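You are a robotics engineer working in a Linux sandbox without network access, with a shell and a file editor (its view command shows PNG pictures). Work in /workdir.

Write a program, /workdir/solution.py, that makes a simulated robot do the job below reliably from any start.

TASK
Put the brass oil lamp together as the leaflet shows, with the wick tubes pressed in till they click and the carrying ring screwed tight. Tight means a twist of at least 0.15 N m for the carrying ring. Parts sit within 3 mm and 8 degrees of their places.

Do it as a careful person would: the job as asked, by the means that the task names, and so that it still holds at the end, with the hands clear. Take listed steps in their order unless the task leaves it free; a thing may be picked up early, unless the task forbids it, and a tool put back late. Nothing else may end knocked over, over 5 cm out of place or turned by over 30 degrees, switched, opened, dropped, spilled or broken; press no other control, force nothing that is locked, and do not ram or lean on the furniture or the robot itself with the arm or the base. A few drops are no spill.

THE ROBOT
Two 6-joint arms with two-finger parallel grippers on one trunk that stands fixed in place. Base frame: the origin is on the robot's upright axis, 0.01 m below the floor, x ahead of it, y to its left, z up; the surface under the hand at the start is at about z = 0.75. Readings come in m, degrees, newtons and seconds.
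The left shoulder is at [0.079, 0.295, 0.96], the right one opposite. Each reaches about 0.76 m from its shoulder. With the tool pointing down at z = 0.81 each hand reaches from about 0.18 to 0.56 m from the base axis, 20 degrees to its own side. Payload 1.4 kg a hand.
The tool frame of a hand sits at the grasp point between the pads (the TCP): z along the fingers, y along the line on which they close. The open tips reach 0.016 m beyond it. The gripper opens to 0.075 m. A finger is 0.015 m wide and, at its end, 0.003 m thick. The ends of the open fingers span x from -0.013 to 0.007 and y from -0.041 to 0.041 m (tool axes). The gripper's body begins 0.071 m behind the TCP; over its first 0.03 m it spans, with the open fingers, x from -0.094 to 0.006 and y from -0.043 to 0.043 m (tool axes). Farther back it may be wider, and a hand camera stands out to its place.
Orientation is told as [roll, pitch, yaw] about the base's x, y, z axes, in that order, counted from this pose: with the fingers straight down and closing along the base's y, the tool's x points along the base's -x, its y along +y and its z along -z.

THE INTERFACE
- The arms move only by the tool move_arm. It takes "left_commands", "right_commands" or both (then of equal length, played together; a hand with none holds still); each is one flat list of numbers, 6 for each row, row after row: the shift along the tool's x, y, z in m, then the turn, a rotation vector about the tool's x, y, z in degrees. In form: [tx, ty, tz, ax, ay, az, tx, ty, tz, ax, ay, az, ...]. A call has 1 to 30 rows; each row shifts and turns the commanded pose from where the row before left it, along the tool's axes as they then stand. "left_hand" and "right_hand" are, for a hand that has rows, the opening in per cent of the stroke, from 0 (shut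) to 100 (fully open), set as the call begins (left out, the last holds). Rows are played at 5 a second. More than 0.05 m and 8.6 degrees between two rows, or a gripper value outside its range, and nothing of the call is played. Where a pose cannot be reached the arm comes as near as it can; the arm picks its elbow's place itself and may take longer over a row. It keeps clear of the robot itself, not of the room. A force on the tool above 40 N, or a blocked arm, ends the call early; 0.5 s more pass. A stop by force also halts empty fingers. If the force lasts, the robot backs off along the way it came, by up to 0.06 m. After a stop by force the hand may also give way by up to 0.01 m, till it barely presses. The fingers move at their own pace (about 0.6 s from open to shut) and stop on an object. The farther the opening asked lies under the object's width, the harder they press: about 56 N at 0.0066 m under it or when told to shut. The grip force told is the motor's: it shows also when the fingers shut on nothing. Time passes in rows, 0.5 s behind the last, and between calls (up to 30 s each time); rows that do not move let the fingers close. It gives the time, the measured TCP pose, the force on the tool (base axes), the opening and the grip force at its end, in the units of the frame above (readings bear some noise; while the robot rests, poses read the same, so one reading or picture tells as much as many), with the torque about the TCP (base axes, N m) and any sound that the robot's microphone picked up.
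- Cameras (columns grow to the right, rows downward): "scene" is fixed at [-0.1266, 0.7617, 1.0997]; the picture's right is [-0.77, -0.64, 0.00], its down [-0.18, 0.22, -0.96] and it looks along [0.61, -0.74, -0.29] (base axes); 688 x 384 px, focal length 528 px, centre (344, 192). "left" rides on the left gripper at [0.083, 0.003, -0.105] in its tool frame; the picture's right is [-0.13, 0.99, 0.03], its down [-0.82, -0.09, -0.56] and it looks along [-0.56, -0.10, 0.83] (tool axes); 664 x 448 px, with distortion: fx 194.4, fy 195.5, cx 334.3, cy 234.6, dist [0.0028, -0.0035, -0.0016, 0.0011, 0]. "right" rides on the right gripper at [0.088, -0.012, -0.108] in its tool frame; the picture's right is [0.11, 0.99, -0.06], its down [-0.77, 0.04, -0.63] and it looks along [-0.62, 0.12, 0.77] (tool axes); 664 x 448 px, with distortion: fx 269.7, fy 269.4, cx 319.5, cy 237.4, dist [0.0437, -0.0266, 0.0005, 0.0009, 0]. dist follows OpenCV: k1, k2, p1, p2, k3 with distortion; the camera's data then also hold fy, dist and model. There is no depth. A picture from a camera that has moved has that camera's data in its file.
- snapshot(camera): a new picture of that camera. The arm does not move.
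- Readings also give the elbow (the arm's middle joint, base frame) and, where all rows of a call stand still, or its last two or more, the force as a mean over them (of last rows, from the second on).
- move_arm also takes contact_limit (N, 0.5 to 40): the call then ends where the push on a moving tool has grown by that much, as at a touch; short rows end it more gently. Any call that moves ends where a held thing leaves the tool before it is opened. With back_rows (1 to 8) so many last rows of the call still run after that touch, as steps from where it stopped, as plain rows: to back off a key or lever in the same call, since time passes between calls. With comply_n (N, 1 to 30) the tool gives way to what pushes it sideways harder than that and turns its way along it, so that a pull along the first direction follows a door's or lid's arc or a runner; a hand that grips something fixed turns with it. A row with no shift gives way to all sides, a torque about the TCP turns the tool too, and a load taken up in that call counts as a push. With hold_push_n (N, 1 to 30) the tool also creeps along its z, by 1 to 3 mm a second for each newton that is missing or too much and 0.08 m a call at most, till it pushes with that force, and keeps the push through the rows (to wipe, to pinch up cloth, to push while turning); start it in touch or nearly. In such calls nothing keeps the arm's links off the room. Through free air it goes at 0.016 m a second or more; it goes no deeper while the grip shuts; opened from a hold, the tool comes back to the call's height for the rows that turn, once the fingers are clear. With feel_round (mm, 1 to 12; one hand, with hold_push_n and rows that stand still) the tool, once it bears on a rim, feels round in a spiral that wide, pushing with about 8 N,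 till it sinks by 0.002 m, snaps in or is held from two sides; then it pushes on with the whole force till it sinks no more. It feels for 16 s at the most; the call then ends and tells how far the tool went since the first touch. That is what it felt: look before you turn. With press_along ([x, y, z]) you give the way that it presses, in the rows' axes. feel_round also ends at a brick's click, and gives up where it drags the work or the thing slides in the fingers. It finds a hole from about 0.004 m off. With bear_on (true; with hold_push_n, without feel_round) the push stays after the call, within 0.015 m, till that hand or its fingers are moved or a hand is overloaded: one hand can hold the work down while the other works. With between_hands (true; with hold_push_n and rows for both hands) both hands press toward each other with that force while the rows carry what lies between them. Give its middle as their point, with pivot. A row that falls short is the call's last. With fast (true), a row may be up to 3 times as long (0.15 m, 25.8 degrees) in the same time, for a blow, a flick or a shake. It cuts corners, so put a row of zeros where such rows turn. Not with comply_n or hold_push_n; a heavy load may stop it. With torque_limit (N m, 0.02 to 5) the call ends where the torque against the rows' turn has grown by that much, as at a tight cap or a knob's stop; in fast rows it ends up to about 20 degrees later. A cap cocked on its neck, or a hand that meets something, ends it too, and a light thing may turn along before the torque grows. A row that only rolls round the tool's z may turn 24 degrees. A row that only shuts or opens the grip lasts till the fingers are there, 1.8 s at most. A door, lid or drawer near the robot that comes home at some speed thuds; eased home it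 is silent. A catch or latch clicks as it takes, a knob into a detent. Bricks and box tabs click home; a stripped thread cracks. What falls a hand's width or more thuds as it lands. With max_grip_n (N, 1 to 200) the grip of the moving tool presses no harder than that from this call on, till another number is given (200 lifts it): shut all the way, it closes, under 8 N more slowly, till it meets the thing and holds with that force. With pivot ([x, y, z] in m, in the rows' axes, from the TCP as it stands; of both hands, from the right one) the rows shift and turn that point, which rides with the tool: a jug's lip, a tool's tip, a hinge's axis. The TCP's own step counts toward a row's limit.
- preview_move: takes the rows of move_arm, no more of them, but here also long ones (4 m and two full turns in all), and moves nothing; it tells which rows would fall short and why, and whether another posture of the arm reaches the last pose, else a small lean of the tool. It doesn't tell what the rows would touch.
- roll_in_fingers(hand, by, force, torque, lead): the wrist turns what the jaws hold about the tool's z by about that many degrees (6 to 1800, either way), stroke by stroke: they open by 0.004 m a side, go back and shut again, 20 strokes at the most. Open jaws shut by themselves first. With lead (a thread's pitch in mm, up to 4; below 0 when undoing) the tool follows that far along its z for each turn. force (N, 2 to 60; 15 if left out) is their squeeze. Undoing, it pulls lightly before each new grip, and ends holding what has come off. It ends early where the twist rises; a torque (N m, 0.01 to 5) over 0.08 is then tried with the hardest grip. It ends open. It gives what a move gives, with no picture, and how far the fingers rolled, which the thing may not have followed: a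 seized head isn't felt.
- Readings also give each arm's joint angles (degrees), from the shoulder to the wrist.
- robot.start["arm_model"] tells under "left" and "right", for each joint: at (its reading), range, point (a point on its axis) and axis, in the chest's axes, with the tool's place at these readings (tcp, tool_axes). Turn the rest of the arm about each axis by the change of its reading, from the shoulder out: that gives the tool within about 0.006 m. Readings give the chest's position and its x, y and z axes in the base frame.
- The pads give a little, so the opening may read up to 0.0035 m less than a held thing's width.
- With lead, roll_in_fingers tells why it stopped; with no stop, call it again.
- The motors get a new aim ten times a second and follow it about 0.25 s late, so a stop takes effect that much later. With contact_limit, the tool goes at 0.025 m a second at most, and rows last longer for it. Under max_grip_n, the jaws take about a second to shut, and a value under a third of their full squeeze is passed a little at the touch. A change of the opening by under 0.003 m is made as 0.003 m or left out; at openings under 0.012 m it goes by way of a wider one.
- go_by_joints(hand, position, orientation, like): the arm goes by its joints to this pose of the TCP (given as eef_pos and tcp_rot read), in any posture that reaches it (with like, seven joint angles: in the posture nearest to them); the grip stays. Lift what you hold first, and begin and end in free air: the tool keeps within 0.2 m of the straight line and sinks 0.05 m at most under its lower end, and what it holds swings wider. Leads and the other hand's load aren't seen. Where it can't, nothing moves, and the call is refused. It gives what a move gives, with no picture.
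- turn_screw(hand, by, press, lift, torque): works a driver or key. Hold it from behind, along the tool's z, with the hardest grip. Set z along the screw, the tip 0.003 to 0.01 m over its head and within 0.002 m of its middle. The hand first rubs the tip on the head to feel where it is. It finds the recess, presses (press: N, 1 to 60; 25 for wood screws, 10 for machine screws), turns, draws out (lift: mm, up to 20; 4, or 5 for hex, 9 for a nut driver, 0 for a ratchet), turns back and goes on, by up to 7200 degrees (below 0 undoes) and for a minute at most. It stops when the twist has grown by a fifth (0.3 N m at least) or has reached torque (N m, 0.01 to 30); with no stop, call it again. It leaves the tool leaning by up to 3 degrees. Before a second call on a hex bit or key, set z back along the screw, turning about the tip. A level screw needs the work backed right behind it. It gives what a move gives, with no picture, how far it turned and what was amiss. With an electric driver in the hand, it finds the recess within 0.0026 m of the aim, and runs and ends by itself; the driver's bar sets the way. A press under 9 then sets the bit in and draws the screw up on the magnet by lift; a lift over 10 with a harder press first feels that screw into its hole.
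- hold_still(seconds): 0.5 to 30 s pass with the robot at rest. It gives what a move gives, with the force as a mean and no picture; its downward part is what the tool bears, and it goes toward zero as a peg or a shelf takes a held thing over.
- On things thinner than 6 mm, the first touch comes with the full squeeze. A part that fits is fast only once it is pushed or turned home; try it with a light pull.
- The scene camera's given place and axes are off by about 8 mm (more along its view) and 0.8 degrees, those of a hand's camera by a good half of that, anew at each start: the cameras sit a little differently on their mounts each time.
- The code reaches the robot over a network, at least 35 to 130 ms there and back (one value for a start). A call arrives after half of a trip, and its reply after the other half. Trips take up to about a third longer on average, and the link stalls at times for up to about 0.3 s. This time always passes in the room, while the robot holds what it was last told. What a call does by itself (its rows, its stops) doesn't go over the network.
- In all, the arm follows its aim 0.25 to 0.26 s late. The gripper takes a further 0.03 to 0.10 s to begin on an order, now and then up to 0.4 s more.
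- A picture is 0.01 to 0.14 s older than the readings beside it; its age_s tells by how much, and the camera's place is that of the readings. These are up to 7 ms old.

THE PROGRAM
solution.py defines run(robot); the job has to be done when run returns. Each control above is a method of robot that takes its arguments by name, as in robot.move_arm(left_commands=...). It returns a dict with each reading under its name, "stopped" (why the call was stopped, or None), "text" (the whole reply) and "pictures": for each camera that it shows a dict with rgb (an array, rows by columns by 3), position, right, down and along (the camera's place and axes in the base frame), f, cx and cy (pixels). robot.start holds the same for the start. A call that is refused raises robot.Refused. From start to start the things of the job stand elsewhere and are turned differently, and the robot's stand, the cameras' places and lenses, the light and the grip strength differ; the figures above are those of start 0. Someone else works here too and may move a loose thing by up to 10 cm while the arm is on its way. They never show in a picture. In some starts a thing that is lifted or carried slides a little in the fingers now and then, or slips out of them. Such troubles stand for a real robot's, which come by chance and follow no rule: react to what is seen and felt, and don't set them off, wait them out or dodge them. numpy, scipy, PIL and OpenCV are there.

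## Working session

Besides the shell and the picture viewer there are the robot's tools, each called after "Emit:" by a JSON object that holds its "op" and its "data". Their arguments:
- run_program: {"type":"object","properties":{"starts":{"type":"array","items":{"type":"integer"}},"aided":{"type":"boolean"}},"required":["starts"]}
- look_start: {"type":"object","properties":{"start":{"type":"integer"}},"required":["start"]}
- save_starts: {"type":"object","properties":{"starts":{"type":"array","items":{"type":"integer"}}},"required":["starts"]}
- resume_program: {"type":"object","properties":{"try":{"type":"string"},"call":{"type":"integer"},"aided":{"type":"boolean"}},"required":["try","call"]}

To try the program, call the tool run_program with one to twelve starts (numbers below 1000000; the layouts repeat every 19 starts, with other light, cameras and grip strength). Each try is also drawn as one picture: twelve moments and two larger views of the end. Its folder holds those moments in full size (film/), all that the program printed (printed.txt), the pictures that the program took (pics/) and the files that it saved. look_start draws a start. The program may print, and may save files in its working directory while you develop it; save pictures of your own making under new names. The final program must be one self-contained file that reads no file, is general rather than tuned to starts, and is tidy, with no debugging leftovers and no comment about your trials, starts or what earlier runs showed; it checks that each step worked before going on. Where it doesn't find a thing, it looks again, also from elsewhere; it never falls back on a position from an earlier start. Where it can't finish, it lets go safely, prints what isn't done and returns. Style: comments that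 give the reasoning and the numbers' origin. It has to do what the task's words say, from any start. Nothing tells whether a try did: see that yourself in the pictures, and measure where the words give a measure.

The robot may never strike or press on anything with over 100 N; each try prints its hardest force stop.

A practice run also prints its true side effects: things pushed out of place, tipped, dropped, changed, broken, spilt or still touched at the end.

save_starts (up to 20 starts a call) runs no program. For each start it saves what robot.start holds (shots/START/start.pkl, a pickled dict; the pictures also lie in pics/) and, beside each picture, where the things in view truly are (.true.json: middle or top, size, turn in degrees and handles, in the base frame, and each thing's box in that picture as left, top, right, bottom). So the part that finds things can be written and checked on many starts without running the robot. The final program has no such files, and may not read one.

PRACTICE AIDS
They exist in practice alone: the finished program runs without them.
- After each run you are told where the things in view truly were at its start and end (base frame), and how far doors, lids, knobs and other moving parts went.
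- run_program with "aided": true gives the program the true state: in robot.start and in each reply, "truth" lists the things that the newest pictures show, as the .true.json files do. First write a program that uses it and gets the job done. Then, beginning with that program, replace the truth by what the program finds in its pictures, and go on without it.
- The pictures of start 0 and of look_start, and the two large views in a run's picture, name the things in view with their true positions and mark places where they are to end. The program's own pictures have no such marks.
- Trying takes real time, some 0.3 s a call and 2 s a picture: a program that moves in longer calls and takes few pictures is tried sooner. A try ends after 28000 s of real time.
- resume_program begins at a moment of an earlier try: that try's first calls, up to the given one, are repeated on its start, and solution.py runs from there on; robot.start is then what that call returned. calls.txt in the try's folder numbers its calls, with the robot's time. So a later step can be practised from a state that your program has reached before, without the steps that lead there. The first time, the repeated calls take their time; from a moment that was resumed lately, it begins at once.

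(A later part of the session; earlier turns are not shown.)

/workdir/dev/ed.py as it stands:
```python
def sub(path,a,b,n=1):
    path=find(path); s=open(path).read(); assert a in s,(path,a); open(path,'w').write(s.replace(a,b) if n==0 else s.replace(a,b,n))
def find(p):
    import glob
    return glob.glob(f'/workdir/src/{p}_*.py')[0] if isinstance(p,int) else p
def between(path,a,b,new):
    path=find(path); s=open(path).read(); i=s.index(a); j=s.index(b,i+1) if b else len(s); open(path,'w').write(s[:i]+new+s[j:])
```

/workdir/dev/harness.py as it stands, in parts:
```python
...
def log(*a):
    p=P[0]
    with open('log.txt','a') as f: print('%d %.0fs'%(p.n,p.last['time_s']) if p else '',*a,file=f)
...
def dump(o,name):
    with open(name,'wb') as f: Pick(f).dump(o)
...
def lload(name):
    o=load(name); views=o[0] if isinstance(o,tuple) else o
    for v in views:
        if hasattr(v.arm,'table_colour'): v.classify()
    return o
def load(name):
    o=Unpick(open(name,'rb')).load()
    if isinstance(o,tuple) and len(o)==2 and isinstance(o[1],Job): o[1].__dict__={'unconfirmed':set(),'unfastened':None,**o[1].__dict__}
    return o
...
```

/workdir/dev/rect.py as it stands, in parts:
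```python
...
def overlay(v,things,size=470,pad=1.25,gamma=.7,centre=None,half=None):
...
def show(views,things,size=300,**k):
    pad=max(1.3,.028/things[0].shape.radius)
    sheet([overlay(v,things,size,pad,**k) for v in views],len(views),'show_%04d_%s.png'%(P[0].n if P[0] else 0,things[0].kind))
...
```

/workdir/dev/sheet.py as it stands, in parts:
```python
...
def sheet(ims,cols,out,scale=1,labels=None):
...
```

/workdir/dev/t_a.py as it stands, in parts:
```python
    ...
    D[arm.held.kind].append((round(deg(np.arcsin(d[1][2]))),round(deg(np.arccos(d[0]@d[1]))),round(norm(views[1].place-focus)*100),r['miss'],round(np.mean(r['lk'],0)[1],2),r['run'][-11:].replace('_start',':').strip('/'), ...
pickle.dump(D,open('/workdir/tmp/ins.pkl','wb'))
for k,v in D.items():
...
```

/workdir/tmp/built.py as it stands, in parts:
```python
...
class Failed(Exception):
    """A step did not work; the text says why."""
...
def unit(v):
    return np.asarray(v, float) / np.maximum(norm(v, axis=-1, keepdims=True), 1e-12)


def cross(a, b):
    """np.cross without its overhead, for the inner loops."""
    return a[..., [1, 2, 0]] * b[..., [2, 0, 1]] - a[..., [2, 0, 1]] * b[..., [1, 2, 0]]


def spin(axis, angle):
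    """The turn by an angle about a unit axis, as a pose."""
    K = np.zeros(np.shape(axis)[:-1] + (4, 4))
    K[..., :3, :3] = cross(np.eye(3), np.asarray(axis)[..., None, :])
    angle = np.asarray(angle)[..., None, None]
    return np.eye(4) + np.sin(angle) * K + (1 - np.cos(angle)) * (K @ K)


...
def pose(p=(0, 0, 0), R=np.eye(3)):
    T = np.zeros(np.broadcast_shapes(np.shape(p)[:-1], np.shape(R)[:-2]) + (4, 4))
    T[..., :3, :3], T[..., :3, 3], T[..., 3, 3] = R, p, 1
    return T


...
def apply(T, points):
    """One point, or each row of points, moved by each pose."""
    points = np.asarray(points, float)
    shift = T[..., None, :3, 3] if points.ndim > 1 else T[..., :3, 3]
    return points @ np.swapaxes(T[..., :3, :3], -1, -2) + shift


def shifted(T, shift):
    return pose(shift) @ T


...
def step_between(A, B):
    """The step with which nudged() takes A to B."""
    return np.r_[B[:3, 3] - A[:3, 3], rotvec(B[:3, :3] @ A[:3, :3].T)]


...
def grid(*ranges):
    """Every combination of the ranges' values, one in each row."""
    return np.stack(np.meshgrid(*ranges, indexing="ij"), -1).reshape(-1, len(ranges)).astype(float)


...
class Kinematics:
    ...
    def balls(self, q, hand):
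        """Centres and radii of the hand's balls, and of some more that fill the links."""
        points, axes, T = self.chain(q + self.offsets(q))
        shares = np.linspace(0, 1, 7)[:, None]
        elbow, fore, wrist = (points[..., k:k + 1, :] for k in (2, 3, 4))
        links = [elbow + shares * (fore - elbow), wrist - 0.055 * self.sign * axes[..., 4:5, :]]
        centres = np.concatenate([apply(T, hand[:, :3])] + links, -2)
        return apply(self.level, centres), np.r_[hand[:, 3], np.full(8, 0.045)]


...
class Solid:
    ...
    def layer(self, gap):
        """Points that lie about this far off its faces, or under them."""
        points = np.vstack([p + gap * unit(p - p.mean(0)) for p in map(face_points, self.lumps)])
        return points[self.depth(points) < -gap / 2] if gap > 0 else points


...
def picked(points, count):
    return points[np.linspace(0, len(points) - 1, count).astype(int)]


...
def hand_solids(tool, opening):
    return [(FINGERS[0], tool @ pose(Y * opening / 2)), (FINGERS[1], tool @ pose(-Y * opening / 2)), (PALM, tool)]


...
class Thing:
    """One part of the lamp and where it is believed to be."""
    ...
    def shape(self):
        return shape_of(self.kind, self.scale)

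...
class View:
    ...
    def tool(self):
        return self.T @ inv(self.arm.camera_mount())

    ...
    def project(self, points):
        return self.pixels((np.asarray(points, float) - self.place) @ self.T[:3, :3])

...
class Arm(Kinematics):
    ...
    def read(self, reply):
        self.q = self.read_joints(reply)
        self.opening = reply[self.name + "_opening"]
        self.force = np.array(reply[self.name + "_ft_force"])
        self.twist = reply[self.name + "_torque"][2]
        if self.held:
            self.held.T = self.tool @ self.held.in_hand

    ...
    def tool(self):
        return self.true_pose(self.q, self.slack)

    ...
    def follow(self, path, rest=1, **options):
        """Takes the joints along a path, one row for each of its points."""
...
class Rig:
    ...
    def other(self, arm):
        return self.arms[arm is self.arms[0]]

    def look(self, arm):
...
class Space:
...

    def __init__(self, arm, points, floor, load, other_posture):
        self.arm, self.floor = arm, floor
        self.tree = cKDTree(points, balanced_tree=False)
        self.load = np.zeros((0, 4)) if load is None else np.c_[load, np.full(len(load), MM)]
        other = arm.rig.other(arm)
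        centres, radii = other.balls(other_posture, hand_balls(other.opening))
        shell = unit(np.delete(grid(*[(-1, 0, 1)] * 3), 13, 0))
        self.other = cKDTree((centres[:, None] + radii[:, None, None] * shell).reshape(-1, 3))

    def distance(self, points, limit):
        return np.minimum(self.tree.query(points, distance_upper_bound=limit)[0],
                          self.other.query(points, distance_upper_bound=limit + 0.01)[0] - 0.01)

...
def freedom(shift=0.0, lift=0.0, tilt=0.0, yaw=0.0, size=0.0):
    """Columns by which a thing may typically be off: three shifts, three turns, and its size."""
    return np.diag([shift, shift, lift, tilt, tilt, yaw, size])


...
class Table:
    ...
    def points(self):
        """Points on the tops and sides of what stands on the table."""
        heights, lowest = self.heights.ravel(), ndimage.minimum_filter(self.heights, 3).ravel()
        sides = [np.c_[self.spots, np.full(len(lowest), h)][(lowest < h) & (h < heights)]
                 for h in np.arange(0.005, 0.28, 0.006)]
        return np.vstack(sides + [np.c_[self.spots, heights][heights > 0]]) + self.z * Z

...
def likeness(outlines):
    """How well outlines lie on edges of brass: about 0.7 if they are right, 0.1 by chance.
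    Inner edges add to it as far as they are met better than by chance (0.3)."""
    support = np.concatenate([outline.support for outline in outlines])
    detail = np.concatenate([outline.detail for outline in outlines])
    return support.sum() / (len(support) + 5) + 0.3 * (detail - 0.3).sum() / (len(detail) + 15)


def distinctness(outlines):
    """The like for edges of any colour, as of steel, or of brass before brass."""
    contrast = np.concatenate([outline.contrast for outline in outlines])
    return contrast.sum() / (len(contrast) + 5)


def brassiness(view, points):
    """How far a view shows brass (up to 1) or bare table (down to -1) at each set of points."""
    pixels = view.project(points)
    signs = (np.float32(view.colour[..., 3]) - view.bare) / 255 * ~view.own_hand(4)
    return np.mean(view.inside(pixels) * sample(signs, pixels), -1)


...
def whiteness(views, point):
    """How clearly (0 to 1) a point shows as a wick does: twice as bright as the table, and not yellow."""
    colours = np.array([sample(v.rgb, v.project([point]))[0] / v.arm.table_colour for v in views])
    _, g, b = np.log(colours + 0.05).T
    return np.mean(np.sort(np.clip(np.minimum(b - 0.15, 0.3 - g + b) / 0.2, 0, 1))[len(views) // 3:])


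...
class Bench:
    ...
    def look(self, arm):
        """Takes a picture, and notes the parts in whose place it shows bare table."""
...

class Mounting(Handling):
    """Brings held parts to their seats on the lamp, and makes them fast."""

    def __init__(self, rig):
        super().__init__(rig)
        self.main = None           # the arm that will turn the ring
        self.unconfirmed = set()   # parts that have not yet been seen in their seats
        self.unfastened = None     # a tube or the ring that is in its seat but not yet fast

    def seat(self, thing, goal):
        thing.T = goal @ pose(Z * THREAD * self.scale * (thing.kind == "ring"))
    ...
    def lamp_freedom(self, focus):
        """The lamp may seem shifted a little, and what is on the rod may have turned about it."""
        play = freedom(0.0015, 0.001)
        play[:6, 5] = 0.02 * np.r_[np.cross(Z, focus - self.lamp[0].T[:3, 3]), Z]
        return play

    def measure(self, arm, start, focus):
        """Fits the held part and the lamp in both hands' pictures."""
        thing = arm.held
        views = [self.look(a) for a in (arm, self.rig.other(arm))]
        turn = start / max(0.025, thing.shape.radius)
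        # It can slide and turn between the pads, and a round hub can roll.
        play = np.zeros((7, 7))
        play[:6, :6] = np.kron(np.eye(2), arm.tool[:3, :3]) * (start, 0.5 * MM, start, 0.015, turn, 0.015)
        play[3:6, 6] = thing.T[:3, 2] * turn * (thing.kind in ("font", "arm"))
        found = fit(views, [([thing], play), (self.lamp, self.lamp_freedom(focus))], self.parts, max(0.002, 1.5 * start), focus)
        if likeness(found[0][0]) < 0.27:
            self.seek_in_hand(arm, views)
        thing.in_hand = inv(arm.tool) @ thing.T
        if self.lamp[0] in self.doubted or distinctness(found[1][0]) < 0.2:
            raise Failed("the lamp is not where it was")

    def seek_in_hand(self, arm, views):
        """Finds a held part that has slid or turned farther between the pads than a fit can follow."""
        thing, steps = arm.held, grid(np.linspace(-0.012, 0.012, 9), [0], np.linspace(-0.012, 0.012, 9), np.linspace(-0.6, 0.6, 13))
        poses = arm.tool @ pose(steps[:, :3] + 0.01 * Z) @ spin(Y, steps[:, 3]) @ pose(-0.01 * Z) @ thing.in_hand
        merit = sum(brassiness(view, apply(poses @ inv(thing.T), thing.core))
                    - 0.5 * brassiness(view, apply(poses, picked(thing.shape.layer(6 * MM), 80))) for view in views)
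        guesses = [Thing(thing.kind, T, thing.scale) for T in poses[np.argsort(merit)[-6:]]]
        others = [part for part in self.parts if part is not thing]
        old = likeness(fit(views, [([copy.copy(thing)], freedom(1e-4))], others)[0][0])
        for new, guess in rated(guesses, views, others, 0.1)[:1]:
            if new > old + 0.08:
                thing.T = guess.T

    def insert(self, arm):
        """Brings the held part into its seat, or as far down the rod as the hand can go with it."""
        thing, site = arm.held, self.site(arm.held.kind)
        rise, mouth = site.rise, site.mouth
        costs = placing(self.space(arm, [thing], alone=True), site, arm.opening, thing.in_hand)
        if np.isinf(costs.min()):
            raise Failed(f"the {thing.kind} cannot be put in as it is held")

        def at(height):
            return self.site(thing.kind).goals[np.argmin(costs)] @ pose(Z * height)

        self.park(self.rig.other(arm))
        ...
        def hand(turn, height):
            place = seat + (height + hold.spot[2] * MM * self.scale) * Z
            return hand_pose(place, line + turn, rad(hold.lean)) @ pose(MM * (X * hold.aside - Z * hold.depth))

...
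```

```bash
cd /workdir && sed -n '163,183p' runs/039_start2/log.txt | cut -c1-170; echo; sed -n '395,404p;410,420p' runs/039_start2/log.txt | cut -c1-170; echo;  sed -n '345,362p' runs/039_start9/log.txt | cut -c1-170; ./sh 039_start2 485 500 1.0
```

```text
466 793s plan tube [0.476 0.159 0.738] 90 ('left', 0.5, (0, 0, 15.5), 78, array([ 0.465, -0.13 ,  0.858]), 0)
470 802s refit tube [-0.   0.  -0.2] [0.35 0.48 0.41]
474 808s   arrived [-0.6  0.7 -1.3] [  1.9   0.6 -40.4]
476 810s   closed 0.0146 [-0.7  1.1 -1.2 17.  -1.8 -6.2]
479 819s mass 0.02257690285829398
484 823s measure [ 0.3  0.2 -1.6 19.6 27.2  0.1] lamp [-1.5 -2.5  1.2 70.8] [0.61 0.07] [0.53 0.7 ]
487 825s measure [-0.1  0.4  0.7 -3.3 -3.8 -0.6] lamp [-0.3 -0.3  0.2  3.1] [0.61 0.08] [0.57 0.71]
493 833s trimmed [  0.1  -0.3   1.8  -2.6  -1.8 -25.3]
494 835s entered [  0.3  -0.1  -3.   -1.    1.1 -24.3] [-1.   2.9  2.4]
496 835s measure [ -0.9  -0.2  -0.9  -2.5 -22.3   2.1] lamp [ 1.   1.3 -0.6 -1.2] [0.55 0.09] [0.55 0.62]
497 837s lowered 0.0 [ -0.3  -1.8   5.4 -10.2  -8.1  -6.7] [-2.9  1.8  1.2] 0.0143
498 838s     move_arm {'heard': 'thud'}
501 840s    seated tube 0.08 0.03 [-0.1 -0.   1.   0. ]
512 861s    seated tube 0.16 0.04 [-0.5  0.  -0.9  0.1]
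512 861s SETBACK the tube is not in its seat 
512 861s checkpoint setback1 rss 465 125 cpu 92 23:49
526 882s    yaw font -2.0 65.3
526 882s hunt ['tube'] [ 0.4602 -0.1292]
541 910s    densest 1.56
553 933s     guesses [ 0.663 -0.21   0.735] t89 0.45 t89~ 0.37 t90~ 0.30 t89 0.30 t89 0.30 c90 0.28 t86~ 0.26 t85~ 0.26
553 933s     guesses [ 0.648 -0.208  0.74 ] t90~ 0.37 t84~ 0.25 t85~ 0.24 t108~ 0.22 c90 0.18 t82~ 0.11 c90 0.08 t147~ 0.08

1094 1742s trimmed [ -0.7  -0.2   1.7  -7.9  29.1 -36.6]
1095 1744s entered [ -0.3   1.   -3.    0.9  30.2 -32.8] [-1.   3.7 -0.1]
1097 1744s measure [-1.  -0.5  0.5 -3.2  1.6 -1.7] lamp [ 0.7  0.7 -0.4  8.2] [0.73 0.42] [0.68 0.58]
1097 1744s missed [ -2.   -0.2  -2.1  -2.5  31.8 -42.8] [-1.   3.7 -0.1]
1100 1746s measure [0.4 0.5 0.3 1.  2.6 1.6] lamp [-0.5 -1.3  0.3  3. ] [0.81 0.34] [0.7  0.56]
1103 1751s trimmed [ -0.3  -0.1   4.4 -14.1  21.6 -17.3]
1104 1753s entered [ -0.1   1.1  -2.7  -3.2  26.3 -15.1] [-1.4  1.4  0.1]
1106 1753s measure [-0.6 -0.6  0.1 -3.1  3.5 -2.1] lamp [ 0.3  1.3 -0.3  0.2] [0.8  0.38] [0.73 0.59]
1107 1755s lowered 0.0 [  2.7  -0.9  27.4  -4.8 -61.   27.4] [-5.3  2.2  9.1] 0.0174
1107 1755s RETRY the arm has jammed
1129 1801s mass 0.06757463549559563
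1134 1807s measure [ 0.   0.3 -1.1  3.4 12.7 -8.2] lamp [ 0.6 -1.4  0.4  0.1] [0.84 0.39] [0.72 0.62]
1137 1809s measure [ 0.2 -0.5  1.  -4.4  2.7 -9.9] lamp [ 0.2  0.2 -0.1  4.3] [0.78 0.29] [0.7 0.6]
1143 1818s trimmed [ -1.2   0.    6.8 -17.6  12.9 -28.2]
1144 1820s entered [ -1.4   0.7  -2.5  -4.6  20.2 -27.8] [-1.1  1.7  1.2]
1146 1820s measure [-0.2 -0.2 -0.1 -0.4 -3.2  1.5] lamp [-0.1  0.2 -0.   0.2] [0.86 0.35] [0.71 0.61]
1147 1822s lowered 0.0 [-1.6 -0.7 -0.1 -4.1  7.5 -8.9] [ 0.2 -0.6 -0.4] 0.0174
1151 1825s    seated arm 0.45 0.73 [-0.5 -0.   0.  25.1]
1151 1825s checkpoint 15 rss 465 118 cpu 145 00:06
1165 1851s    yaw font -1.0 63.1
1165 1851s    yaw arm 4.0 112.3

916 1469s plan cap [0.57  0.303 0.757] 90 ('left', 3.95, (0, 0, 9), 83, array([ 0.321, -0.05 ,  0.898]), 0)
919 1478s refit cap [0.  0.2 0. ] [0.26 0.29 0.41]
924 1485s   arrived [1.2 0.9 2.2] [  1.9   0.7 -40.8]
930 1492s   arrived [-0.9 -0.4  0.5] [  1.9   0.7 -40.8]
933 1496s   closed 0.0135 [ -1.9   0.6  -0.1 -23.6  11.9   7.8]
935 1498s     go_by_joints {'stopped': 'stopped (left hand): the held thing left the tool; the commanded pose is now the measured one', 'stopped (left hand)': 'the held t
937 1507s RETRY the cap has slipped from the fingers
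938 1508s SETBACK the cap is not put in 
938 1508s checkpoint setback2 rss 467 124 cpu 136 00:04
952 1531s    yaw font -1.0 83.8
952 1531s    seated cap 0.46 0.29 [-0.2 -0.3  0.   0.2]
952 1531s    seated cap 0.46 0.65 [-0.3 -0.2 -0.1 -0.1]
952 1531s    seated cap 0.47 0.58 [0.1 0.3 0.2 0.1]
952 1531s    seated cap 0.14 0.18 [-0.2 -0.1 -0.4 -0.1]
961 1544s    seated cap 0.09 0.19 [ 0.1 -0.3 -0.4  0.1]
961 1544s SETBACK the cap is not in its seat 
961 1544s checkpoint setback3 rss 467 139 cpu 139 00:04
975 1567s    yaw font 0.0 83.7
/workdir/runs/039_start2 4
```

View /workdir/tmp/s.png

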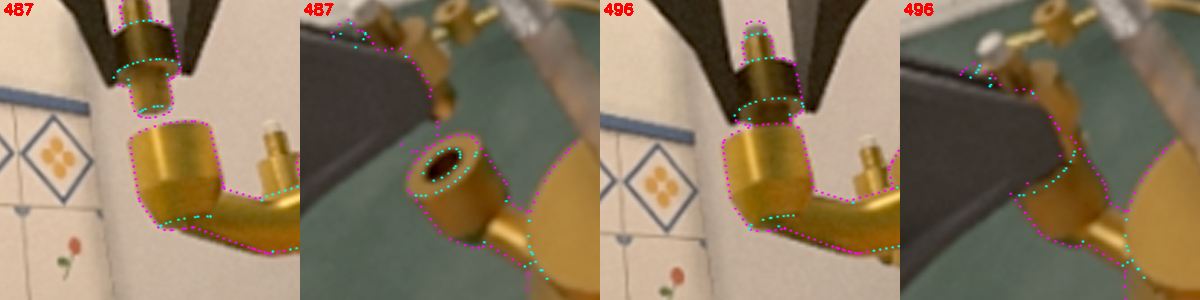

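```bash
cd /workdir/dev && cat > e.py <<'EOF'
from ed import *
between(20,'        shares = np.linspace(0, 1, 7)[:, None]',None,'''        shoulder, elbow, fore, wrist = (points[..., k:k + 1, :] for k in (1, 2, 3, 4))
        crank = elbow + self.CRANK * unit(self.CRANK * (fore - elbow) + self.FORE * cross(fore - elbow, axes[..., 2:3, :]))
        links = [shoulder + np.linspace(0.55, 1, 4)[:, None] * (elbow - shoulder),
                 crank + np.linspace(0.15, 1, 6)[:, None] * (fore - crank), wrist - 0.055 * self.sign * axes[..., 4:5, :]]
        centres = np.concatenate([apply(T, hand[:, :3])] + links, -2)
        return apply(self.level, centres), np.r_[hand[:, 3], np.full(11, 0.047)]
''')
sub(45,'''    def __init__(self, arm, points, floor, load, other_posture):''','''    APART = 0.018   # the robot stops an arm that comes within about 0.03 m of the other

    def __init__(self, arm, points, floor, load, other_postures):''')
sub(45,'15 mm\n\n    APART','15 mm\n    APART')
sub(45,'other.balls(other_posture,','other.balls(other_postures,')
sub(45,'(centres[:, None] + radii','(centres[..., None, :] + radii')
sub(45,'limit + 0.01)[0] - 0.01)','limit + self.APART)[0] - self.APART)')
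between(72,'    def measure(self','    def insert(','''    def measure(self, arm, start, focus):
        """Fits the held part and the lamp in both hands' pictures."""
        views = [self.look(a) for a in (arm, self.rig.other(arm))]
        dump((views, arm, self.lamp, self.parts, focus, start), 'm_%s' % arm.held.kind)
        before = arm.held.T, self.lamp[0].T   #dev
        held, lamp = self.fit_held(arm, views, start, focus)
        log('measure', (step_between(before[0], arm.held.T) / MM).round(1), 'lamp', (step_between(before[1], self.lamp[0].T) / MM).round(1)[[0, 1, 2, 5]],
            np.round([likeness([o]) for o in held], 2), np.round([distinctness(held), distinctness(lamp)], 2))
        show([o.view for o in held], [arm.held] + self.lamp, centre=focus, half=.033)
        if self.lamp[0] in self.doubted or distinctness(lamp) < 0.2:
            raise Failed("the lamp is not where it was")

    def fit_held(self, arm, views, start, focus):
        """Returns the outlines of the held part and those of the lamp."""
        thing = arm.held
        for _ in range(2):
            groups = [([thing], held_freedom(arm, start)), (self.lamp, self.lamp_freedom(focus))]
            (held, _), (lamp, _) = fit(views, groups, self.parts, max(0.002, 1.5 * start), focus)
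            thing.in_hand = inv(arm.tool) @ thing.T
            if min(likeness([outline]) for outline in held) > (0.35 if start > MM else 0.15) or not self.seek_in_hand(arm, held):
                break
        return held, lamp

    def seek_in_hand(self, arm, outlines):
        """Finds a held part that has slid or turned farther between the pads than a fit can follow.
        A slide along one camera's line of sight shows in the other only, so both count alike."""
        thing, views = arm.held, [outline.view for outline in outlines]
        others = [part for part in self.parts if part is not thing]

        def tried(T):
            guess = Thing(thing.kind, T, thing.scale)
            found = fit(views, [([guess], held_freedom(arm, 0.002))], others, 0.003)[0][0]
            wick = thing.kind == "tube" and whiteness(views, guess.at(0, 0, 30.5))
            return np.mean([likeness([outline]) for outline in found]) + 0.15 * wick, guess.T

        steps = grid(np.linspace(-0.012, 0.012, 13), [0], np.linspace(-0.012, 0.012, 13), np.linspace(-0.6, 0.6, 13))
        poses = arm.tool @ pose(steps[:, :3] + 0.01 * Z) @ spin(Y, steps[:, 3]) @ pose(-0.01 * Z) @ thing.in_hand
        cores = apply(poses @ inv(thing.T), thing.core)
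        merit = sum(brassiness(view, cores) - 0.5 * brassiness(view, apply(poses, picked(thing.shape.layer(6 * MM), 80)))
                    for view in views)
        guesses = list(shifted(thing.T, np.outer([-9, -6, -3, 3, 6, 9], MM * unit(thing.middle - views[0].place))))
        for _ in range(10):
            guesses.append(poses[merit.argmax()])
            merit[norm(cores - cores[merit.argmax()], axis=2).max(1) < 0.004] = -9
        (old, _), (new, T) = tried(thing.T), max(map(tried, guesses), key=lambda pair: pair[0])
        log('  sought in hand', round(old, 2), round(new, 2), (step_between(thing.T, T) / MM).round())
        thing.T = T if new > old + 0.06 else thing.T
        return thing.T is T

''')
sub(72,'''

class Mounting(Handling):''','''

def held_freedom(arm, slide):
    """A held part can slide and turn between the pads, and a round hub can roll."""
    turn, play = slide / max(0.025, arm.held.shape.radius), np.zeros((7, 7))
    play[:6, :6] = np.kron(np.eye(2), arm.tool[:3, :3]) * (slide, 0.5 * MM, slide, 0.015, turn, 0.015)
    play[3:6, 6] = arm.held.T[:3, 2] * turn * (arm.held.kind in ("font", "arm"))
    return play


class Mounting(Handling):''')
EOF
python e.py; cat > t_ih.py <<'EOF'
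from rect import *
import collections
D=pickle.load(open('/workdir/tmp/ins.pkl','rb')); np.random.seed(1); np.set_printoptions(suppress=True,linewidth=200)
msgs=[]; sol.log=lambda *a: msgs.append(a)
for kind in sys.argv[1:]:
    errs=[]; t0=time.time()
    for x in D[kind][:60 if kind=='tube' else 20]:
        run=x[5].replace(':','_start'); f=f'/workdir/runs/{run}/d_{x[6]:04d}_m_{kind}.pkl'
        views,arm,lamp,parts,focus,start=lload(f)
        j=Job.__new__(Job); j.lamp,j.parts=lamp,parts; t=arm.held
        mouth=Z*HUB_BOTTOM*MM*(kind=='arm'); T00=t.T; msgs.clear()
        held,_=j.fit_held(arm,views,start,focus); T0=t.T; L0=[p.T for p in lamp]
        if msgs and msgs[0][2]>msgs[0][1]+.04: print('  ',x[5],x[6],msgs[0][1:],np.round([likeness([o]) for o in held],2),(step_between(T00,T0)/MM).round())
        for k in range(2):
            a=np.random.rand()*2*np.pi; d=np.random.uniform(.003,.009); r=np.random.randn()*.15*k
            t.T=arm.tool@pose(d*np.array([np.cos(a),0,np.sin(a)])+.01*Z)@spin(Y,r)@pose(-.01*Z)@inv(arm.tool)@T0
            for p,T in zip(lamp,L0): p.T=T
            j.fit_held(arm,views,start,focus)
            errs.append(norm((apply(t.T,mouth)-apply(T0,mouth))[:2])/MM)
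    errs=np.array(errs); print(kind,len(errs),'>1.5mm:',(errs>1.5).sum(),'>3:',(errs>3).sum(),np.sort(errs)[-8:].round(1),'%.1fs'%((time.time()-t0)/len(errs)*2/3))
EOF
(python t_ih.py tube > ../tmp/a.txt 2>&1 &  python t_ih.py cap shield arm lid ring ball dish baluster font > ../tmp/b.txt 2>&1; wait); cat ../tmp/a.txt ../tmp/b.txt | sed 's/np.float64//g'
```

```text
   038:18 672 ((0.37), (0.44), array([ 3., -4.,  1.,  9.,  6.,  0.])) [0.53 0.16] [ 3. -4.  2. 11.  9.  1.]
   039:2 484 ((0.43), (0.68), array([ 4., -5.,  2., -4., -9., -1.])) [0.72 0.45] [ 4. -4.  0. 16. 19. -0.]
   039:7 577 ((0.28), (0.52), array([ -8.,   2.,  -5.,  -2., -30.,  -1.])) [0.61 0.25] [-9.  4. -4. -0. 39.  4.]
   039:7 734 ((0.38), (0.54), array([ -7.,   2.,  -3.,  44., 115.,   2.])) [0.61 0.19] [-8.  4. -4.  6. 54. -0.]
tube 110 >1.5mm: 28 >3: 22 [4.8 5.  5.3 6.1 6.2 6.3 6.6 7.3] 0.7s
cap 40 >1.5mm: 9 >3: 5 [2.4 2.4 3.  4.2 5.  6.3 6.3 6.8] 0.4s
shield 40 >1.5mm: 15 >3: 8 [ 4.8  5.7  6.9  7.1  7.5  7.9 11.  18.5] 0.4s
arm 40 >1.5mm: 10 >3: 3 [2.2 2.2 2.4 2.7 2.8 3.3 3.4 3.8] 0.4s
   039:10 995 ((0.12), (0.62), array([-2., -1., -8., -7., 25.,  1.])) [0.55 0.63] [-1. -1. -9. -2.  2.  1.]
lid 26 >1.5mm: 4 >3: 2 [0.7 0.8 1.2 1.3 1.6 2.5 6.1 7.8] 0.4s
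   039:2 1431 ((0.18), (0.58), array([  -3.,   -6.,  -11., -111.,   55.,    6.])) [0.45 0.73] [  -4.   -7.  -10. -119.   52.    8.]
ring 26 >1.5mm: 10 >3: 9 [4.1 4.1 4.1 4.2 5.5 8.6 8.9 9.4] 0.6s
ball 28 >1.5mm: 4 >3: 2 [0.9 1.  1.2 1.3 1.6 2.5 3.4 4.9] 0.3s
dish 30 >1.5mm: 4 >3: 2 [0.8 0.9 0.9 1.  1.8 2.5 3.5 6.1] 0.3s
baluster 30 >1.5mm: 2 >3: 1 [ 0.4  0.4  0.5  0.5  0.5  0.6  1.7 10.5] 0.2s
font 26 >1.5mm: 4 >3: 1 [0.9 1.  1.3 1.4 2.4 2.6 2.7 8.5] 0.5s
```

```bash
cd /workdir/dev && cat > t_a.py <<'EOF'
from rect import *
np.set_printoptions(suppress=True,linewidth=200,precision=4)
ims=[]
for c in (577,734):
    views,arm,lamp,parts,focus,start=lload('/workdir/runs/039_start7/d_%04d_m_tube.pkl'%c)
    t=arm.held; print(t.in_hand, deg(arm.q), arm.opening)
    for v in views:
        im=overlay(v,[t]+lamp,450,centre=focus,half=.05)
        cpx=v.project(focus); h=.05*v.focal[0]/norm(v.place-focus); k=225/h
        for s,T in hand_solids(arm.tool,arm.opening)[:2]:
            for l in s.lumps:
                px=225-k*(v.project(apply(T,l))-cpx)
                cv2.polylines(im,[cv2.convexHull(np.int32(px))],True,(0,255,0),1)
        ims.append(im)
sheet(ims,4,'/workdir/tmp/s.png')
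EOF
python t_a.py; awk '$1>=729 && $1<=845' ../runs/039_start7/log.txt | cut -c1-150 | grep -E "plan|closed|measure|lowered" | head -30
```

```text
[[ 0.      0.0005 -1.      0.016 ]
 [ 0.9971 -0.076   0.      0.    ]
 [-0.076  -0.9971 -0.0005  0.0163]
 [ 0.      0.      0.      1.    ]] [ 66.7858  30.9952 129.3948 -67.3039 172.3892   4.6026] 0.0149
[[ 0.0012  0.0075 -1.      0.0156]
 [ 0.9885 -0.1512  0.      0.    ]
 [-0.1512 -0.9885 -0.0076  0.0114]
 [ 0.      0.      0.      1.    ]] [ 66.1796  30.9153 126.4748 -58.9934 174.0863  10.1912] 0.0149
734 1254s measure [ -1.    1.7   0.3 -23.  -20.5  -0.4] lamp [  0.9  -3.1  -1.5 -18.9] [0.51 0.03] [0.5  0.61]
737 1256s measure [-0.2  0.7 -1.1  8.3 16.2  0.4] lamp [ 0.4  0.6 -0.8 -1.5] [0.56 0.12] [0.56 0.63]
746 1266s measure [-0.5  0.2  0.3  9.9 10.1  1.1] lamp [ 0.7  1.   0.  -7.5] [0.46 0.08] [0.52 0.53]
749 1268s measure [-0.1  0.3 -1.1 -1.3  7.   0.5] lamp [ 1.1 -0.9 -0.  15.2] [0.59 0.11] [0.58 0.61]
758 1278s measure [-0.7  0.5  0.5  4.1  2.7  0.8] lamp [ -0.9   0.2  -1.3 -28.9] [0.55 0.07] [0.57 0.56]
761 1280s measure [-0.3  0.1 -0.1  3.7  8.  -0.1] lamp [-0.7 -0.7  0.8 11.7] [0.58 0.11] [0.6 0.6]
770 1289s measure [ 0.1 -0.2 -0.8  4.4 -6.5 -1.4] lamp [ 2.1  0.6  0.6 22.4] [0.45 0.05] [0.48 0.54]
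771 1291s lowered 0.0 [ -0.9   0.7   2.3 -12.5   1.2   0.6] [0.6 0.8 1. ] 0.0149
790 1324s plan tube [0.566 0.278 0.74 ] 90 None
790 1324s plan tube [ 0.615 -0.014  0.739] 90 ('left', 7.17, (0, 0, 15.5), -42, array([ 0.374, -0.131,  0.863]), 0)
797 1337s plan tube [ 0.616 -0.013  0.739] 90 ('left', 7.16, (0, 0, 15.5), -42, array([ 0.374, -0.131,  0.863]), 0)
797 1337s plan tube [ 0.616 -0.013  0.739] 90 ('left', 3.4, (0, 0, 15.5), -38, array([0.475, 0.075, 0.732]), 0)
809 1361s   closed 0.0152 [ -0.8   0.2  -0.2 -17.6  -6.8  -5.4]
822 1386s plan tube [0.477 0.073 0.747] 0 ('left', 1.68, (0, 0, 15.5), 52, array([ 0.374, -0.131,  0.863]), 0)
830 1400s   closed 0.0152 [ -0.1  -0.9   1.1  -8.7 -19.9   6.8]
838 1412s measure [ 0.9 -0.2  0.5  3.1  8.2 -0.3] lamp [ -4.1   1.6   2.  -52.7] [0.59 0.5 ] [0.76 0.53]
841 1414s measure [-0.6  0.4 -0.3  4.5  1.5 -0.1] lamp [-0.3  0.4  0.4 -2.1] [0.51 0.29] [0.64 0.65]
```

View /workdir/tmp/s.png

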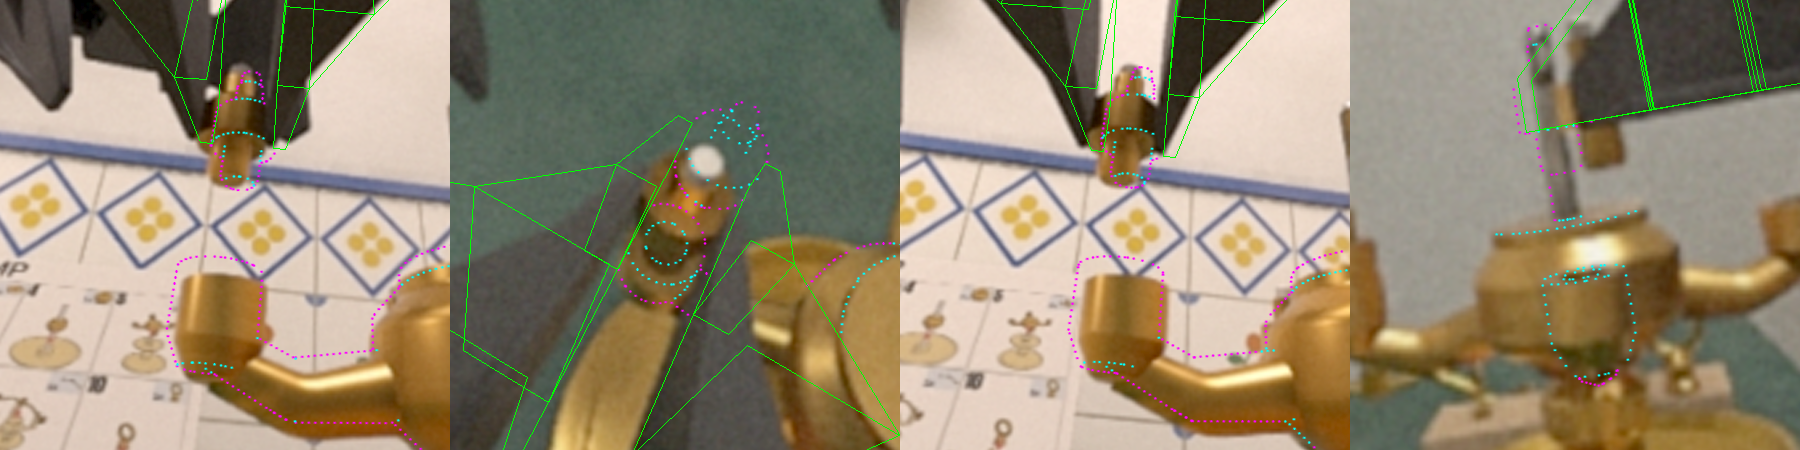

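```bash
cd /workdir/dev && cat > t_a.py <<'EOF'
from rect import *
np.set_printoptions(suppress=True,linewidth=200,precision=1)
D=pickle.load(open('/workdir/tmp/ins.pkl','rb')); out=[]
for x in D['tube']:
    run=x[5].replace(':','_start'); f=f'/workdir/runs/{run}/d_{x[6]:04d}_m_tube.pkl'
    views,arm,lamp,parts,focus,start=lload(f)
    fit(views[1:],[(lamp[4:],freedom(yaw=.06))],parts,.006)
    T0=lamp[0].T
    for _ in range(2): fit(views[:1],[(lamp,freedom(.006,.006))],parts,.006)
    e=-(lamp[0].T-T0)[:3,3]
    out.append((deg(arm.q[4]),x[5],x[6],arm.name[0],deg(arm.q).round(),e@arm.tool[:3,:3]/MM,x[3]))
for o in sorted(out,key=lambda o:o[0]): print(*o[1:])
EOF
python t_a.py; sed -n 73,142p ../src/20_kinematics.py
```

```text
038:4 498 l [ 19.  33. 130. -74.   8.  -1.] [ 0.2 -0.2  0.8] 1
039:10 776 r [  7.  15. 126.  34.  11. -82.] [-0.6  0.5  0.9] 0
039:15 778 l [ 33.  40. 121. -78.  11.   7.] [-0.  -1.1  0.6] 0
039:2 792 r [-17.  24. 115.  47.  12. -94.] [-0.   0.6  0.4] 0
038:4 661 r [ 20.   6. 133.  13.  19. -61.] [ 0.  -0.5  1.5] 0
039:7 1020 l [ 34.  19. 131. -35.  23. -25.] [-0.7  0.2  0.5] 0
039:9 669 l [ 35.  14. 133. -33.  30. -28.] [-0.8  0.6  1.1] 0
039:11 425 l [ 25.  14. 131. -26.  33. -20.] [ 0.4 -0.3 -0.7] 0
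039:13 614 l [ 36.  31. 133. -73.  35.   1.] [ 0.3 -0.2  2.2] 0
038:18 602 l [ 45.  32. 128. -72.  35.   1.] [-0.2  0.8 -0.3] 0
039:9 530 l [ 26.  12. 132. -29.  37. -27.] [ 0.6  0.1 -0.1] 0
038:6 580 l [ 35.  19. 131. -36.  41. -14.] [0.6 0.1 0.8] 0
039:2 428 l [ 40.  54.  74. -26.  45. -14.] [ 1.7 -0.   0.5] 0
039:10 620 l [25. 49. 65. 67. 46. 89.] [-0.3  0.7  0.2] 0
039:2 656 l [ 40.  51.  65.  45.  46. 109.] [ 0.3 -0.1 -0. ] 5
038:8 681 l [ 37.  12. 137. -39.  46. -18.] [ 0.4 -0.1  1.9] 0
039:13 410 l [ 34.  37. 105. -39.  47.  -7.] [ 1.1 -1.2  1. ] 0
038:6 406 l [ 32.  34. 110. -33.  50.  -9.] [ 1.  -0.4  0.6] 0
039:11 592 l [ 42.   6. 132. -17.  50. -17.] [-1.1  1.2  0.4] 0
039:10 507 l [ 35.  35. 108. -37.  51. -11.] [ 0.  -0.3  1. ] 0
039:17 518 l [ 34.  36. 104. -33.  54. -10.] [ 0.  -2.1  1.3] 0
038:18 468 l [ 44.  37. 107. -46.  54.  -4.] [-0.  -0.1  1.5] 0
039:15 522 l [ 37.  31. 112. -36.  54.  -9.] [ 0.7 -0.5  1.5] 0
038:8 457 l [ 32.  29. 117. -41.  54. -12.] [ 1.2 -0.8  1.4] 3
039:7 495 l [ 35.  27. 122. -46.  54.  -8.] [ 0.4 -1.6  1.6] 0
039:1 447 l [ 44.  31. 112. -39.  56.  -6.] [-1.1 -1.5  2.6] 1
039:9 466 l [ 36.  23. 126. -50.  60. -10.] [-0.3 -1.4  1.4] 1
038:4 443 l [ 37.  24. 134. -62.  65.  -3.] [ 0.8 -1.1  1.6] 0
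039:11 373 l [ 41.  22. 127. -47.  75.   1.] [1.1 0.5 0.7] 0
039:1 626 l [ 58.  12. 137. -42.  75.  -2.] [0.9 0.8 0.8] 1
038:18 518 l [ 48.  21. 136. -61.  79.  -0.] [0.3 0.2 0.7] 3
038:6 460 l [ 40.  15. 134. -37.  87.   0.] [0.  0.5 0.5] 0
039:17 571 l [ 40.  22. 136. -60.  88.  -0.] [ 0.9 -0.2  2.5] 0
039:2 586 l [ 47.  34. 115. -51.  89.  -3.] [-0.3 -1.5  2. ] 2
039:2 484 l [ 49.  34. 113. -47.  95.  -1.] [1.1 0.7 2.4] 0
039:1 513 l [ 54.  12. 137. -41.  96.   4.] [ 0.7 -0.3  2.1] 0
039:7 944 l [ 58.  22. 107.  -5. 103.  11.] [ 0.1  1.  -0.1] 0
039:7 838 l [ 58.  24. 103.  -2. 104.  13.] [-0.3  0.5  4.4] 7
038:6 510 l [ 56.  30. 122. -48. 105.   3.] [0.2 1.8 0.1] 0
039:1 563 l [ 67.  30. 118. -46. 106.   6.] [-0.6  1.9 -0.8] 1
038:18 672 l [ 67.  30. 104. -25. 108.   8.] [1.9 1.5 0.7] 0
038:8 604 l [ 58.  25. 125. -47. 109.   1.] [0.2 1.6 0.8] 0
039:11 505 l [ 63.  23. 125. -44. 116.  11.] [-1.   1.5  0.4] 0
038:4 585 l [ 63.  24. 132. -59. 120.   6.] [0.3 2.9 1.2] 0
038:8 548 l [ 53.  14. 133. -34. 128.  11.] [ 0.2 -0.5  2.7] 0
039:15 577 l [ 58.  21. 135. -55. 129.   7.] [ 0.7 -0.1  2.7] 1
039:15 677 l [ 69.  39. 115. -63. 137.   1.] [-0.4  1.2  0.8] 4
039:13 468 r [ 53.  12. 135. -35. 139.  23.] [0.9 0.9 3.7] 0
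039:17 687 r [ 58.   3. 126.  16. 144.  53.] [-0.7 -0.   1.1] 0
039:13 521 l [ 69.  44. 107. -62. 145.   3.] [-0.2  1.5 -1.7] 3
039:9 586 l [ 73.  38. 119. -75. 154.  -5.] [-0.1  1.7 -0.1] 0
039:17 631 r [ 49.   6. 133.   0. 156.  49.] [1.1 3.  1.5] 0
039:10 705 r [ 49.  17. 122.  35. 164.  88.] [0.  2.3 0.9] 0
039:7 577 r [ 67.  31. 129. -67. 172.   5.] [-2.   0.3 -5.5] 0
039:7 734 r [ 66.  31. 126. -59. 174.  10.] [-1.6  0.3 -4.9] 2

    def inverse(self, T):
        """Joint angles (elbow up) of a faultless arm for a pose; NaN beyond its length."""
        s = self.sign
        wrist = apply(T, (-self.ASIDE, 0, -self.TOOL)) - self.root
        turn = azimuth(wrist)
        T = spin(Z, -turn) @ T
        dip, side = np.arctan2(-T[..., 2, 2], T[..., 0, 2]), np.arcsin(np.clip(T[..., 1, 2], -1, 1))
        out = norm(wrist[..., :2], axis=-1) - 0.02 - self.WRIST * np.cos(dip)
        up = wrist[..., 2] + self.WRIST * np.sin(dip)
        fore = np.hypot(self.FORE, self.CRANK)
        c = (out ** 2 + up ** 2 - self.UPPER ** 2 - fore ** 2) / (2 * self.UPPER * fore)
        bend = np.arccos(np.where(np.abs(c) <= 1, c, np.nan))
        q2 = np.arctan2(out, up) - np.arctan2(fore * np.sin(bend), self.UPPER + fore * c)
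        q3 = bend + np.arctan2(self.CRANK, self.FORE)
        roll = spin(Z, -side) @ spin(Y, -dip) @ T
        return np.stack([s * turn, q2, q3, dip - q2 - q3 + np.pi / 2, np.pi / 2 - s * side,
                         s * np.arctan2(roll[..., 2, 1], roll[..., 1, 1])], -1)

    def gravity(self, q):
        """The joints' torques from the links' weights (kg, typical of an arm of this size)."""
        points, axes, T = self.chain(q)
        masses = np.array([1.47, 0.98, 0.47, 0.4, 0.6])
        ends = np.concatenate([points[..., 2:5, :], points[..., 4:, :] + 0.1 * T[..., None, :3, 2]], -2)
        centres = points[..., 1:, :] + np.c_[[.5, .5, .8, .35, .75]] * (ends - points[..., 1:, :])
        levers = cross(axes[..., None, :], centres[..., None, :, :] - points[..., None, :])[..., 2]
        return -9.81 * np.triu(levers, -1) @ masses

    def by_base(self, q):
        """How the whole arm's error shows in the joints: to first order, and 0.14 rad at most."""
        J = self.jacobian(q)
        motion = np.zeros(J.shape) + np.eye(6)
        motion[..., :3, 3:] = cross(self.forward(q)[..., None, :3, 3] - (0.4, 0, 0.9), np.eye(3))
        Jt = np.swapaxes(J, -1, -2)
        effect = np.linalg.solve(Jt @ J + 1e-6 * np.eye(6), Jt @ motion)
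        return effect / np.maximum(1, np.abs(effect @ self.errors[5]).max(-1) / 0.14)[..., None, None]

    def offsets(self, q, slack=0.0):
        """True joint angles less the readings q. slack (-1 to 1) is each gear's place in its play."""
        zero, _, flex, play, flop, base = self.errors
        torque = self.gravity(q)
        return zero + flex * torque + flop * np.tanh(torque / 0.02) - play * slack + self.by_base(q) @ base

    def true_pose(self, q, slack=0.0):
        return self.level @ self.forward(q + self.offsets(q, slack))

    def camera_mount(self):
        return nudged(self.mount, self.errors[1])

    def camera_model(self, q, slack, extra=0.0):
        """The camera's true pose, and its derivatives by the errors and by extra joint offsets."""
        true, mount, torque = q + self.offsets(q, slack) + extra, self.camera_mount(), self.gravity(q)
        tool, J = self.level @ self.forward(true), self.jacobian(true, mount[:3, 3])
        by_errors = np.hstack([J, np.kron(np.eye(2), tool[:3, :3]), J * torque, -J * slack,
                               J * np.tanh(torque / 0.02), J @ self.by_base(q)])
        return tool @ mount, by_errors, J

    def joints_for(self, T, rounds=6):
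        """The readings at which the tool is truly at T; NaN beyond the arm's length."""
        q = true = self.inverse(inv(self.level) @ T)
        for _ in range(rounds):
            q = true - self.offsets(np.nan_to_num(q, nan=1.0))
        return q

    def leeway(self, q):
        """How far the joints are from their ends. The elbow's end is taken well short of
        straight (14 degrees), where the arm would lose its way."""
        spare = np.minimum(q - np.maximum(self.low, [-9, -9, rad(26), -9, -9, -9]), self.high - q)
        return np.nan_to_num(spare.min(-1), nan=-1.0)
```

```bash
cd /workdir/dev && python - <<'EOF'
s=open('t_ih.py').read()
s=s.replace("L0=[p.T for p in lamp]\n","L0=[p.T for p in lamp]; l0=np.round([likeness([o]) for o in held],2); n0=[len(o.support) for o in held]\n")
s=s.replace("""            j.fit_held(arm,views,start,focus)
            errs""","""            msgs.clear(); held,_=j.fit_held(arm,views,start,focus)
            errs""")
s=s.replace("    errs=np.array(errs);","            if errs[-1]>3: print('   bad',x[5],x[6],x[:2],round(errs[-1],1),'d',round(d/MM),round(deg(r)),'true',l0,n0,'got',np.round([likeness([o]) for o in held],2),[m[1:3] for m in msgs])\n    errs=np.array(errs);")
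open('t_ih.py','w').write(s)
EOF
(python t_ih.py tube > ../tmp/a.txt 2>&1 &  python t_ih.py cap shield ring > ../tmp/b.txt 2>&1; wait); cat ../tmp/a.txt ../tmp/b.txt | sed 's/np.float64//g'
```

```text
   bad 038:18 602 (43, 139) 6.1 d 9 -3 true [0.35 0.48] [55, 34] got [0.41 0.06] [((0.48), (0.51))]
   038:18 672 ((0.37), (0.44), array([ 3., -4.,  1.,  9.,  6.,  0.])) [0.53 0.16] [ 3. -4.  2. 11.  9.  1.]
   bad 038:18 672 (29, 89) 4.0 d 7 0 true [0.53 0.16] [50, 36] got [0.46 0.17] [((0.42), (0.45))]
   bad 038:4 498 (42, 125) 3.3 d 6 -6 true [0.42 0.56] [47, 35] got [0.2  0.16] [((0.58), (0.58))]
   bad 038:4 585 (29, 101) 3.6 d 5 0 true [0.65 0.39] [49, 32] got [0.58 0.08] [((0.5), (0.52))]
   bad 038:6 406 (29, 111) 6.2 d 7 0 true [0.3 0.4] [47, 29] got [0.06 0.23] [((0.18), (0.28)), ((0.26), (0.27))]
   bad 038:6 580 (29, 139) 3.6 d 7 8 true [0.25 0.52] [44, 32] got [0.25 0.38] [((0.44), (0.46))]
   bad 038:8 457 (29, 110) 4.2 d 5 0 true [0.58 0.5 ] [44, 31] got [0.54 0.08] [((0.61), (0.6))]
   bad 038:8 457 (29, 110) 3.5 d 9 -3 true [0.58 0.5 ] [44, 31] got [0.53 0.06] [((0.6), (0.61))]
   bad 038:8 548 (13, 80) 5.3 d 4 -12 true [0.66 0.49] [48, 14] got [0.52 0.09] [((0.57), (0.57))]
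   bad 038:8 604 (29, 100) 4.4 d 6 0 true [0.67 0.37] [47, 32] got [0.62 0.07] [((0.62), (0.62))]
   bad 039:1 626 (29, 130) 7.3 d 7 11 true [0.39 0.55] [67, 40] got [0.36 0.07] [((0.52), (0.55))]
   bad 039:10 620 (5, 94) 6.3 d 9 0 true [0.3  0.58] [24, 39] got [0.09 0.17] [((0.39), (0.37))]
   bad 039:11 373 (42, 112) 5.0 d 7 11 true [0.27 0.42] [45, 24] got [0.27 0.25] [((0.07), (0.25)), ((0.26), (0.26))]
   bad 039:13 410 (29, 117) 4.5 d 9 0 true [0.38 0.45] [60, 42] got [0.34 0.07] [((0.47), (0.49))]
   bad 039:13 468 (6, 81) 3.2 d 7 0 true [0.47 0.4 ] [59, 22] got [0.43 0.14] [((0.43), (0.49))]
   bad 039:15 522 (42, 110) 4.8 d 9 0 true [0.53 0.49] [56, 25] got [0.45 0.11] [((0.6), (0.59))]
   bad 039:2 428 (29, 129) 6.6 d 8 -12 true [0.46 0.5 ] [51, 46] got [0.32 0.05] [((0.52), (0.55))]
   039:2 484 ((0.43), (0.68), array([ 4., -5.,  2., -4., -9., -1.])) [0.72 0.45] [ 4. -4.  0. 16. 19. -0.]
   bad 039:2 484 (27, 96) 4.0 d 8 8 true [0.72 0.45] [44, 39] got [0.63 0.04] [((0.67), (0.67))]
   bad 039:2 656 (6, 94) 3.5 d 6 0 true [0.37 0.49] [24, 58] got [0.18 0.41] [((0.63), (0.62))]
   039:7 577 ((0.28), (0.52), array([ -8.,   2.,  -5.,  -2., -30.,  -1.])) [0.61 0.25] [-9.  4. -4. -0. 39.  4.]
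   bad 039:7 577 (66, 87) 4.2 d 6 -3 true [0.61 0.25] [57, 30] got [0.2  0.25] [((0.52), (0.54))]
   039:7 734 ((0.38), (0.54), array([ -7.,   2.,  -3.,  44., 115.,   2.])) [0.61 0.19] [-8.  4. -4.  6. 54. -0.]
   bad 039:9 466 (28, 112) 4.4 d 9 0 true [0.52 0.5 ] [39, 31] got [0.41 0.08] [((0.56), (0.59))]
   bad 039:9 669 (55, 120) 3.4 d 7 8 true [0.47 0.21] [40, 18] got [0.42 0.18] [((0.41), (0.4))]
tube 110 >1.5mm: 28 >3: 22 [4.8 5.  5.3 6.1 6.2 6.3 6.6 7.3] 0.7s
   bad 038:18 768 (7, 119) 6.3 d 7 -2 true [0.56 0.59] [40, 21] got [0.11 0.24] [((0.57), (0.59))]
   bad 038:18 804 (13, 107) 6.8 d 9 -3 true [0.5  0.58] [46, 21] got [0.29 0.03] [((0.51), (0.57))]
   bad 038:4 799 (13, 97) 4.2 d 7 -3 true [0.58 0.56] [38, 16] got [0.22 0.15] [((0.57), (0.57))]
   bad 038:6 673 (6, 117) 6.3 d 7 18 true [0.56 0.46] [37, 15] got [0.47 0.18] [((0.41), (0.41))]
   bad 039:1 808 (6, 126) 5.0 d 7 11 true [0.4  0.45] [49, 22] got [0.35 0.26] [((0.4), (0.4))]
cap 40 >1.5mm: 9 >3: 5 [2.4 2.4 3.  4.2 5.  6.3 6.3 6.8] 0.4s
   bad 038:18 1103 (7, 94) 7.5 d 3 -8 true [0.71 0.68] [37, 28] got [0.49 0.4 ] []
   bad 038:18 1155 (6, 106) 5.7 d 9 0 true [0.69 0.53] [35, 53] got [0.3 0.1] [((0.63), (0.63))]
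   bad 039:1 1104 (29, 78) 7.9 d 9 0 true [0.65 0.8 ] [42, 42] got [0.31 0.03] [((0.71), (0.72))]
   bad 039:1 1156 (12, 96) 18.5 d 6 -21 true [0.67 0.65] [48, 65] got [0.24 0.3 ] [((0.28), (0.31))]
   bad 039:10 1192 (7, 93) 4.8 d 9 0 true [0.57 0.73] [35, 31] got [0.35 0.5 ] []
   bad 039:11 1125 (29, 82) 7.1 d 9 0 true [0.51 0.59] [30, 56] got [0.49 0.12] [((0.54), (0.55))]
   bad 039:11 1125 (29, 82) 6.9 d 8 2 true [0.51 0.59] [30, 56] got [0.51 0.13] [((0.53), (0.55))]
   bad 039:13 1105 (29, 84) 11.0 d 6 11 true [0.54 0.47] [43, 58] got [0.17 0.21] [((0.24), (0.28))]
shield 40 >1.5mm: 15 >3: 8 [ 4.8  5.7  6.9  7.1  7.5  7.9 11.  18.5] 0.4s
   bad 038:18 1004 (29, 106) 5.7 d 7 0 true [0.7  0.65] [39, 67] got [0.26 0.73] [((0.52), (0.52))]
   bad 038:18 1004 (29, 106) 5.9 d 8 -12 true [0.7  0.65] [39, 67] got [0.57 0.29] [((0.63), (0.64))]
   bad 038:8 1008 (6, 129) 4.3 d 6 0 true [0.51 0.7 ] [33, 40] got [0.18 0.68] [((0.58), (0.58))]
   bad 039:1 1000 (28, 108) 3.6 d 4 0 true [0.49 0.82] [42, 59] got [0.24 0.78] [((0.66), (0.64))]
   bad 039:10 1089 (13, 112) 3.2 d 5 -6 true [0.45 0.74] [34, 56] got [0.31 0.61] [((0.58), (0.6))]
   bad 039:13 943 (29, 90) 4.7 d 7 -4 true [0.46 0.61] [50, 83] got [0.21 0.37] [((0.54), (0.54))]
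   039:2 1431 ((0.18), (0.58), array([  -3.,   -6.,  -11., -111.,   55.,    6.])) [0.45 0.73] [  -4.   -7.  -10. -119.   52.    8.]
   bad 039:7 1356 (21, 107) 7.0 d 7 2 true [0.53 0.61] [36, 38] got [0.29 0.57] [((0.41), (0.47))]
ring 26 >1.5mm: 11 >3: 7 [2.9 3.2 3.6 4.3 4.7 5.7 5.9 7. ] 0.7s
```

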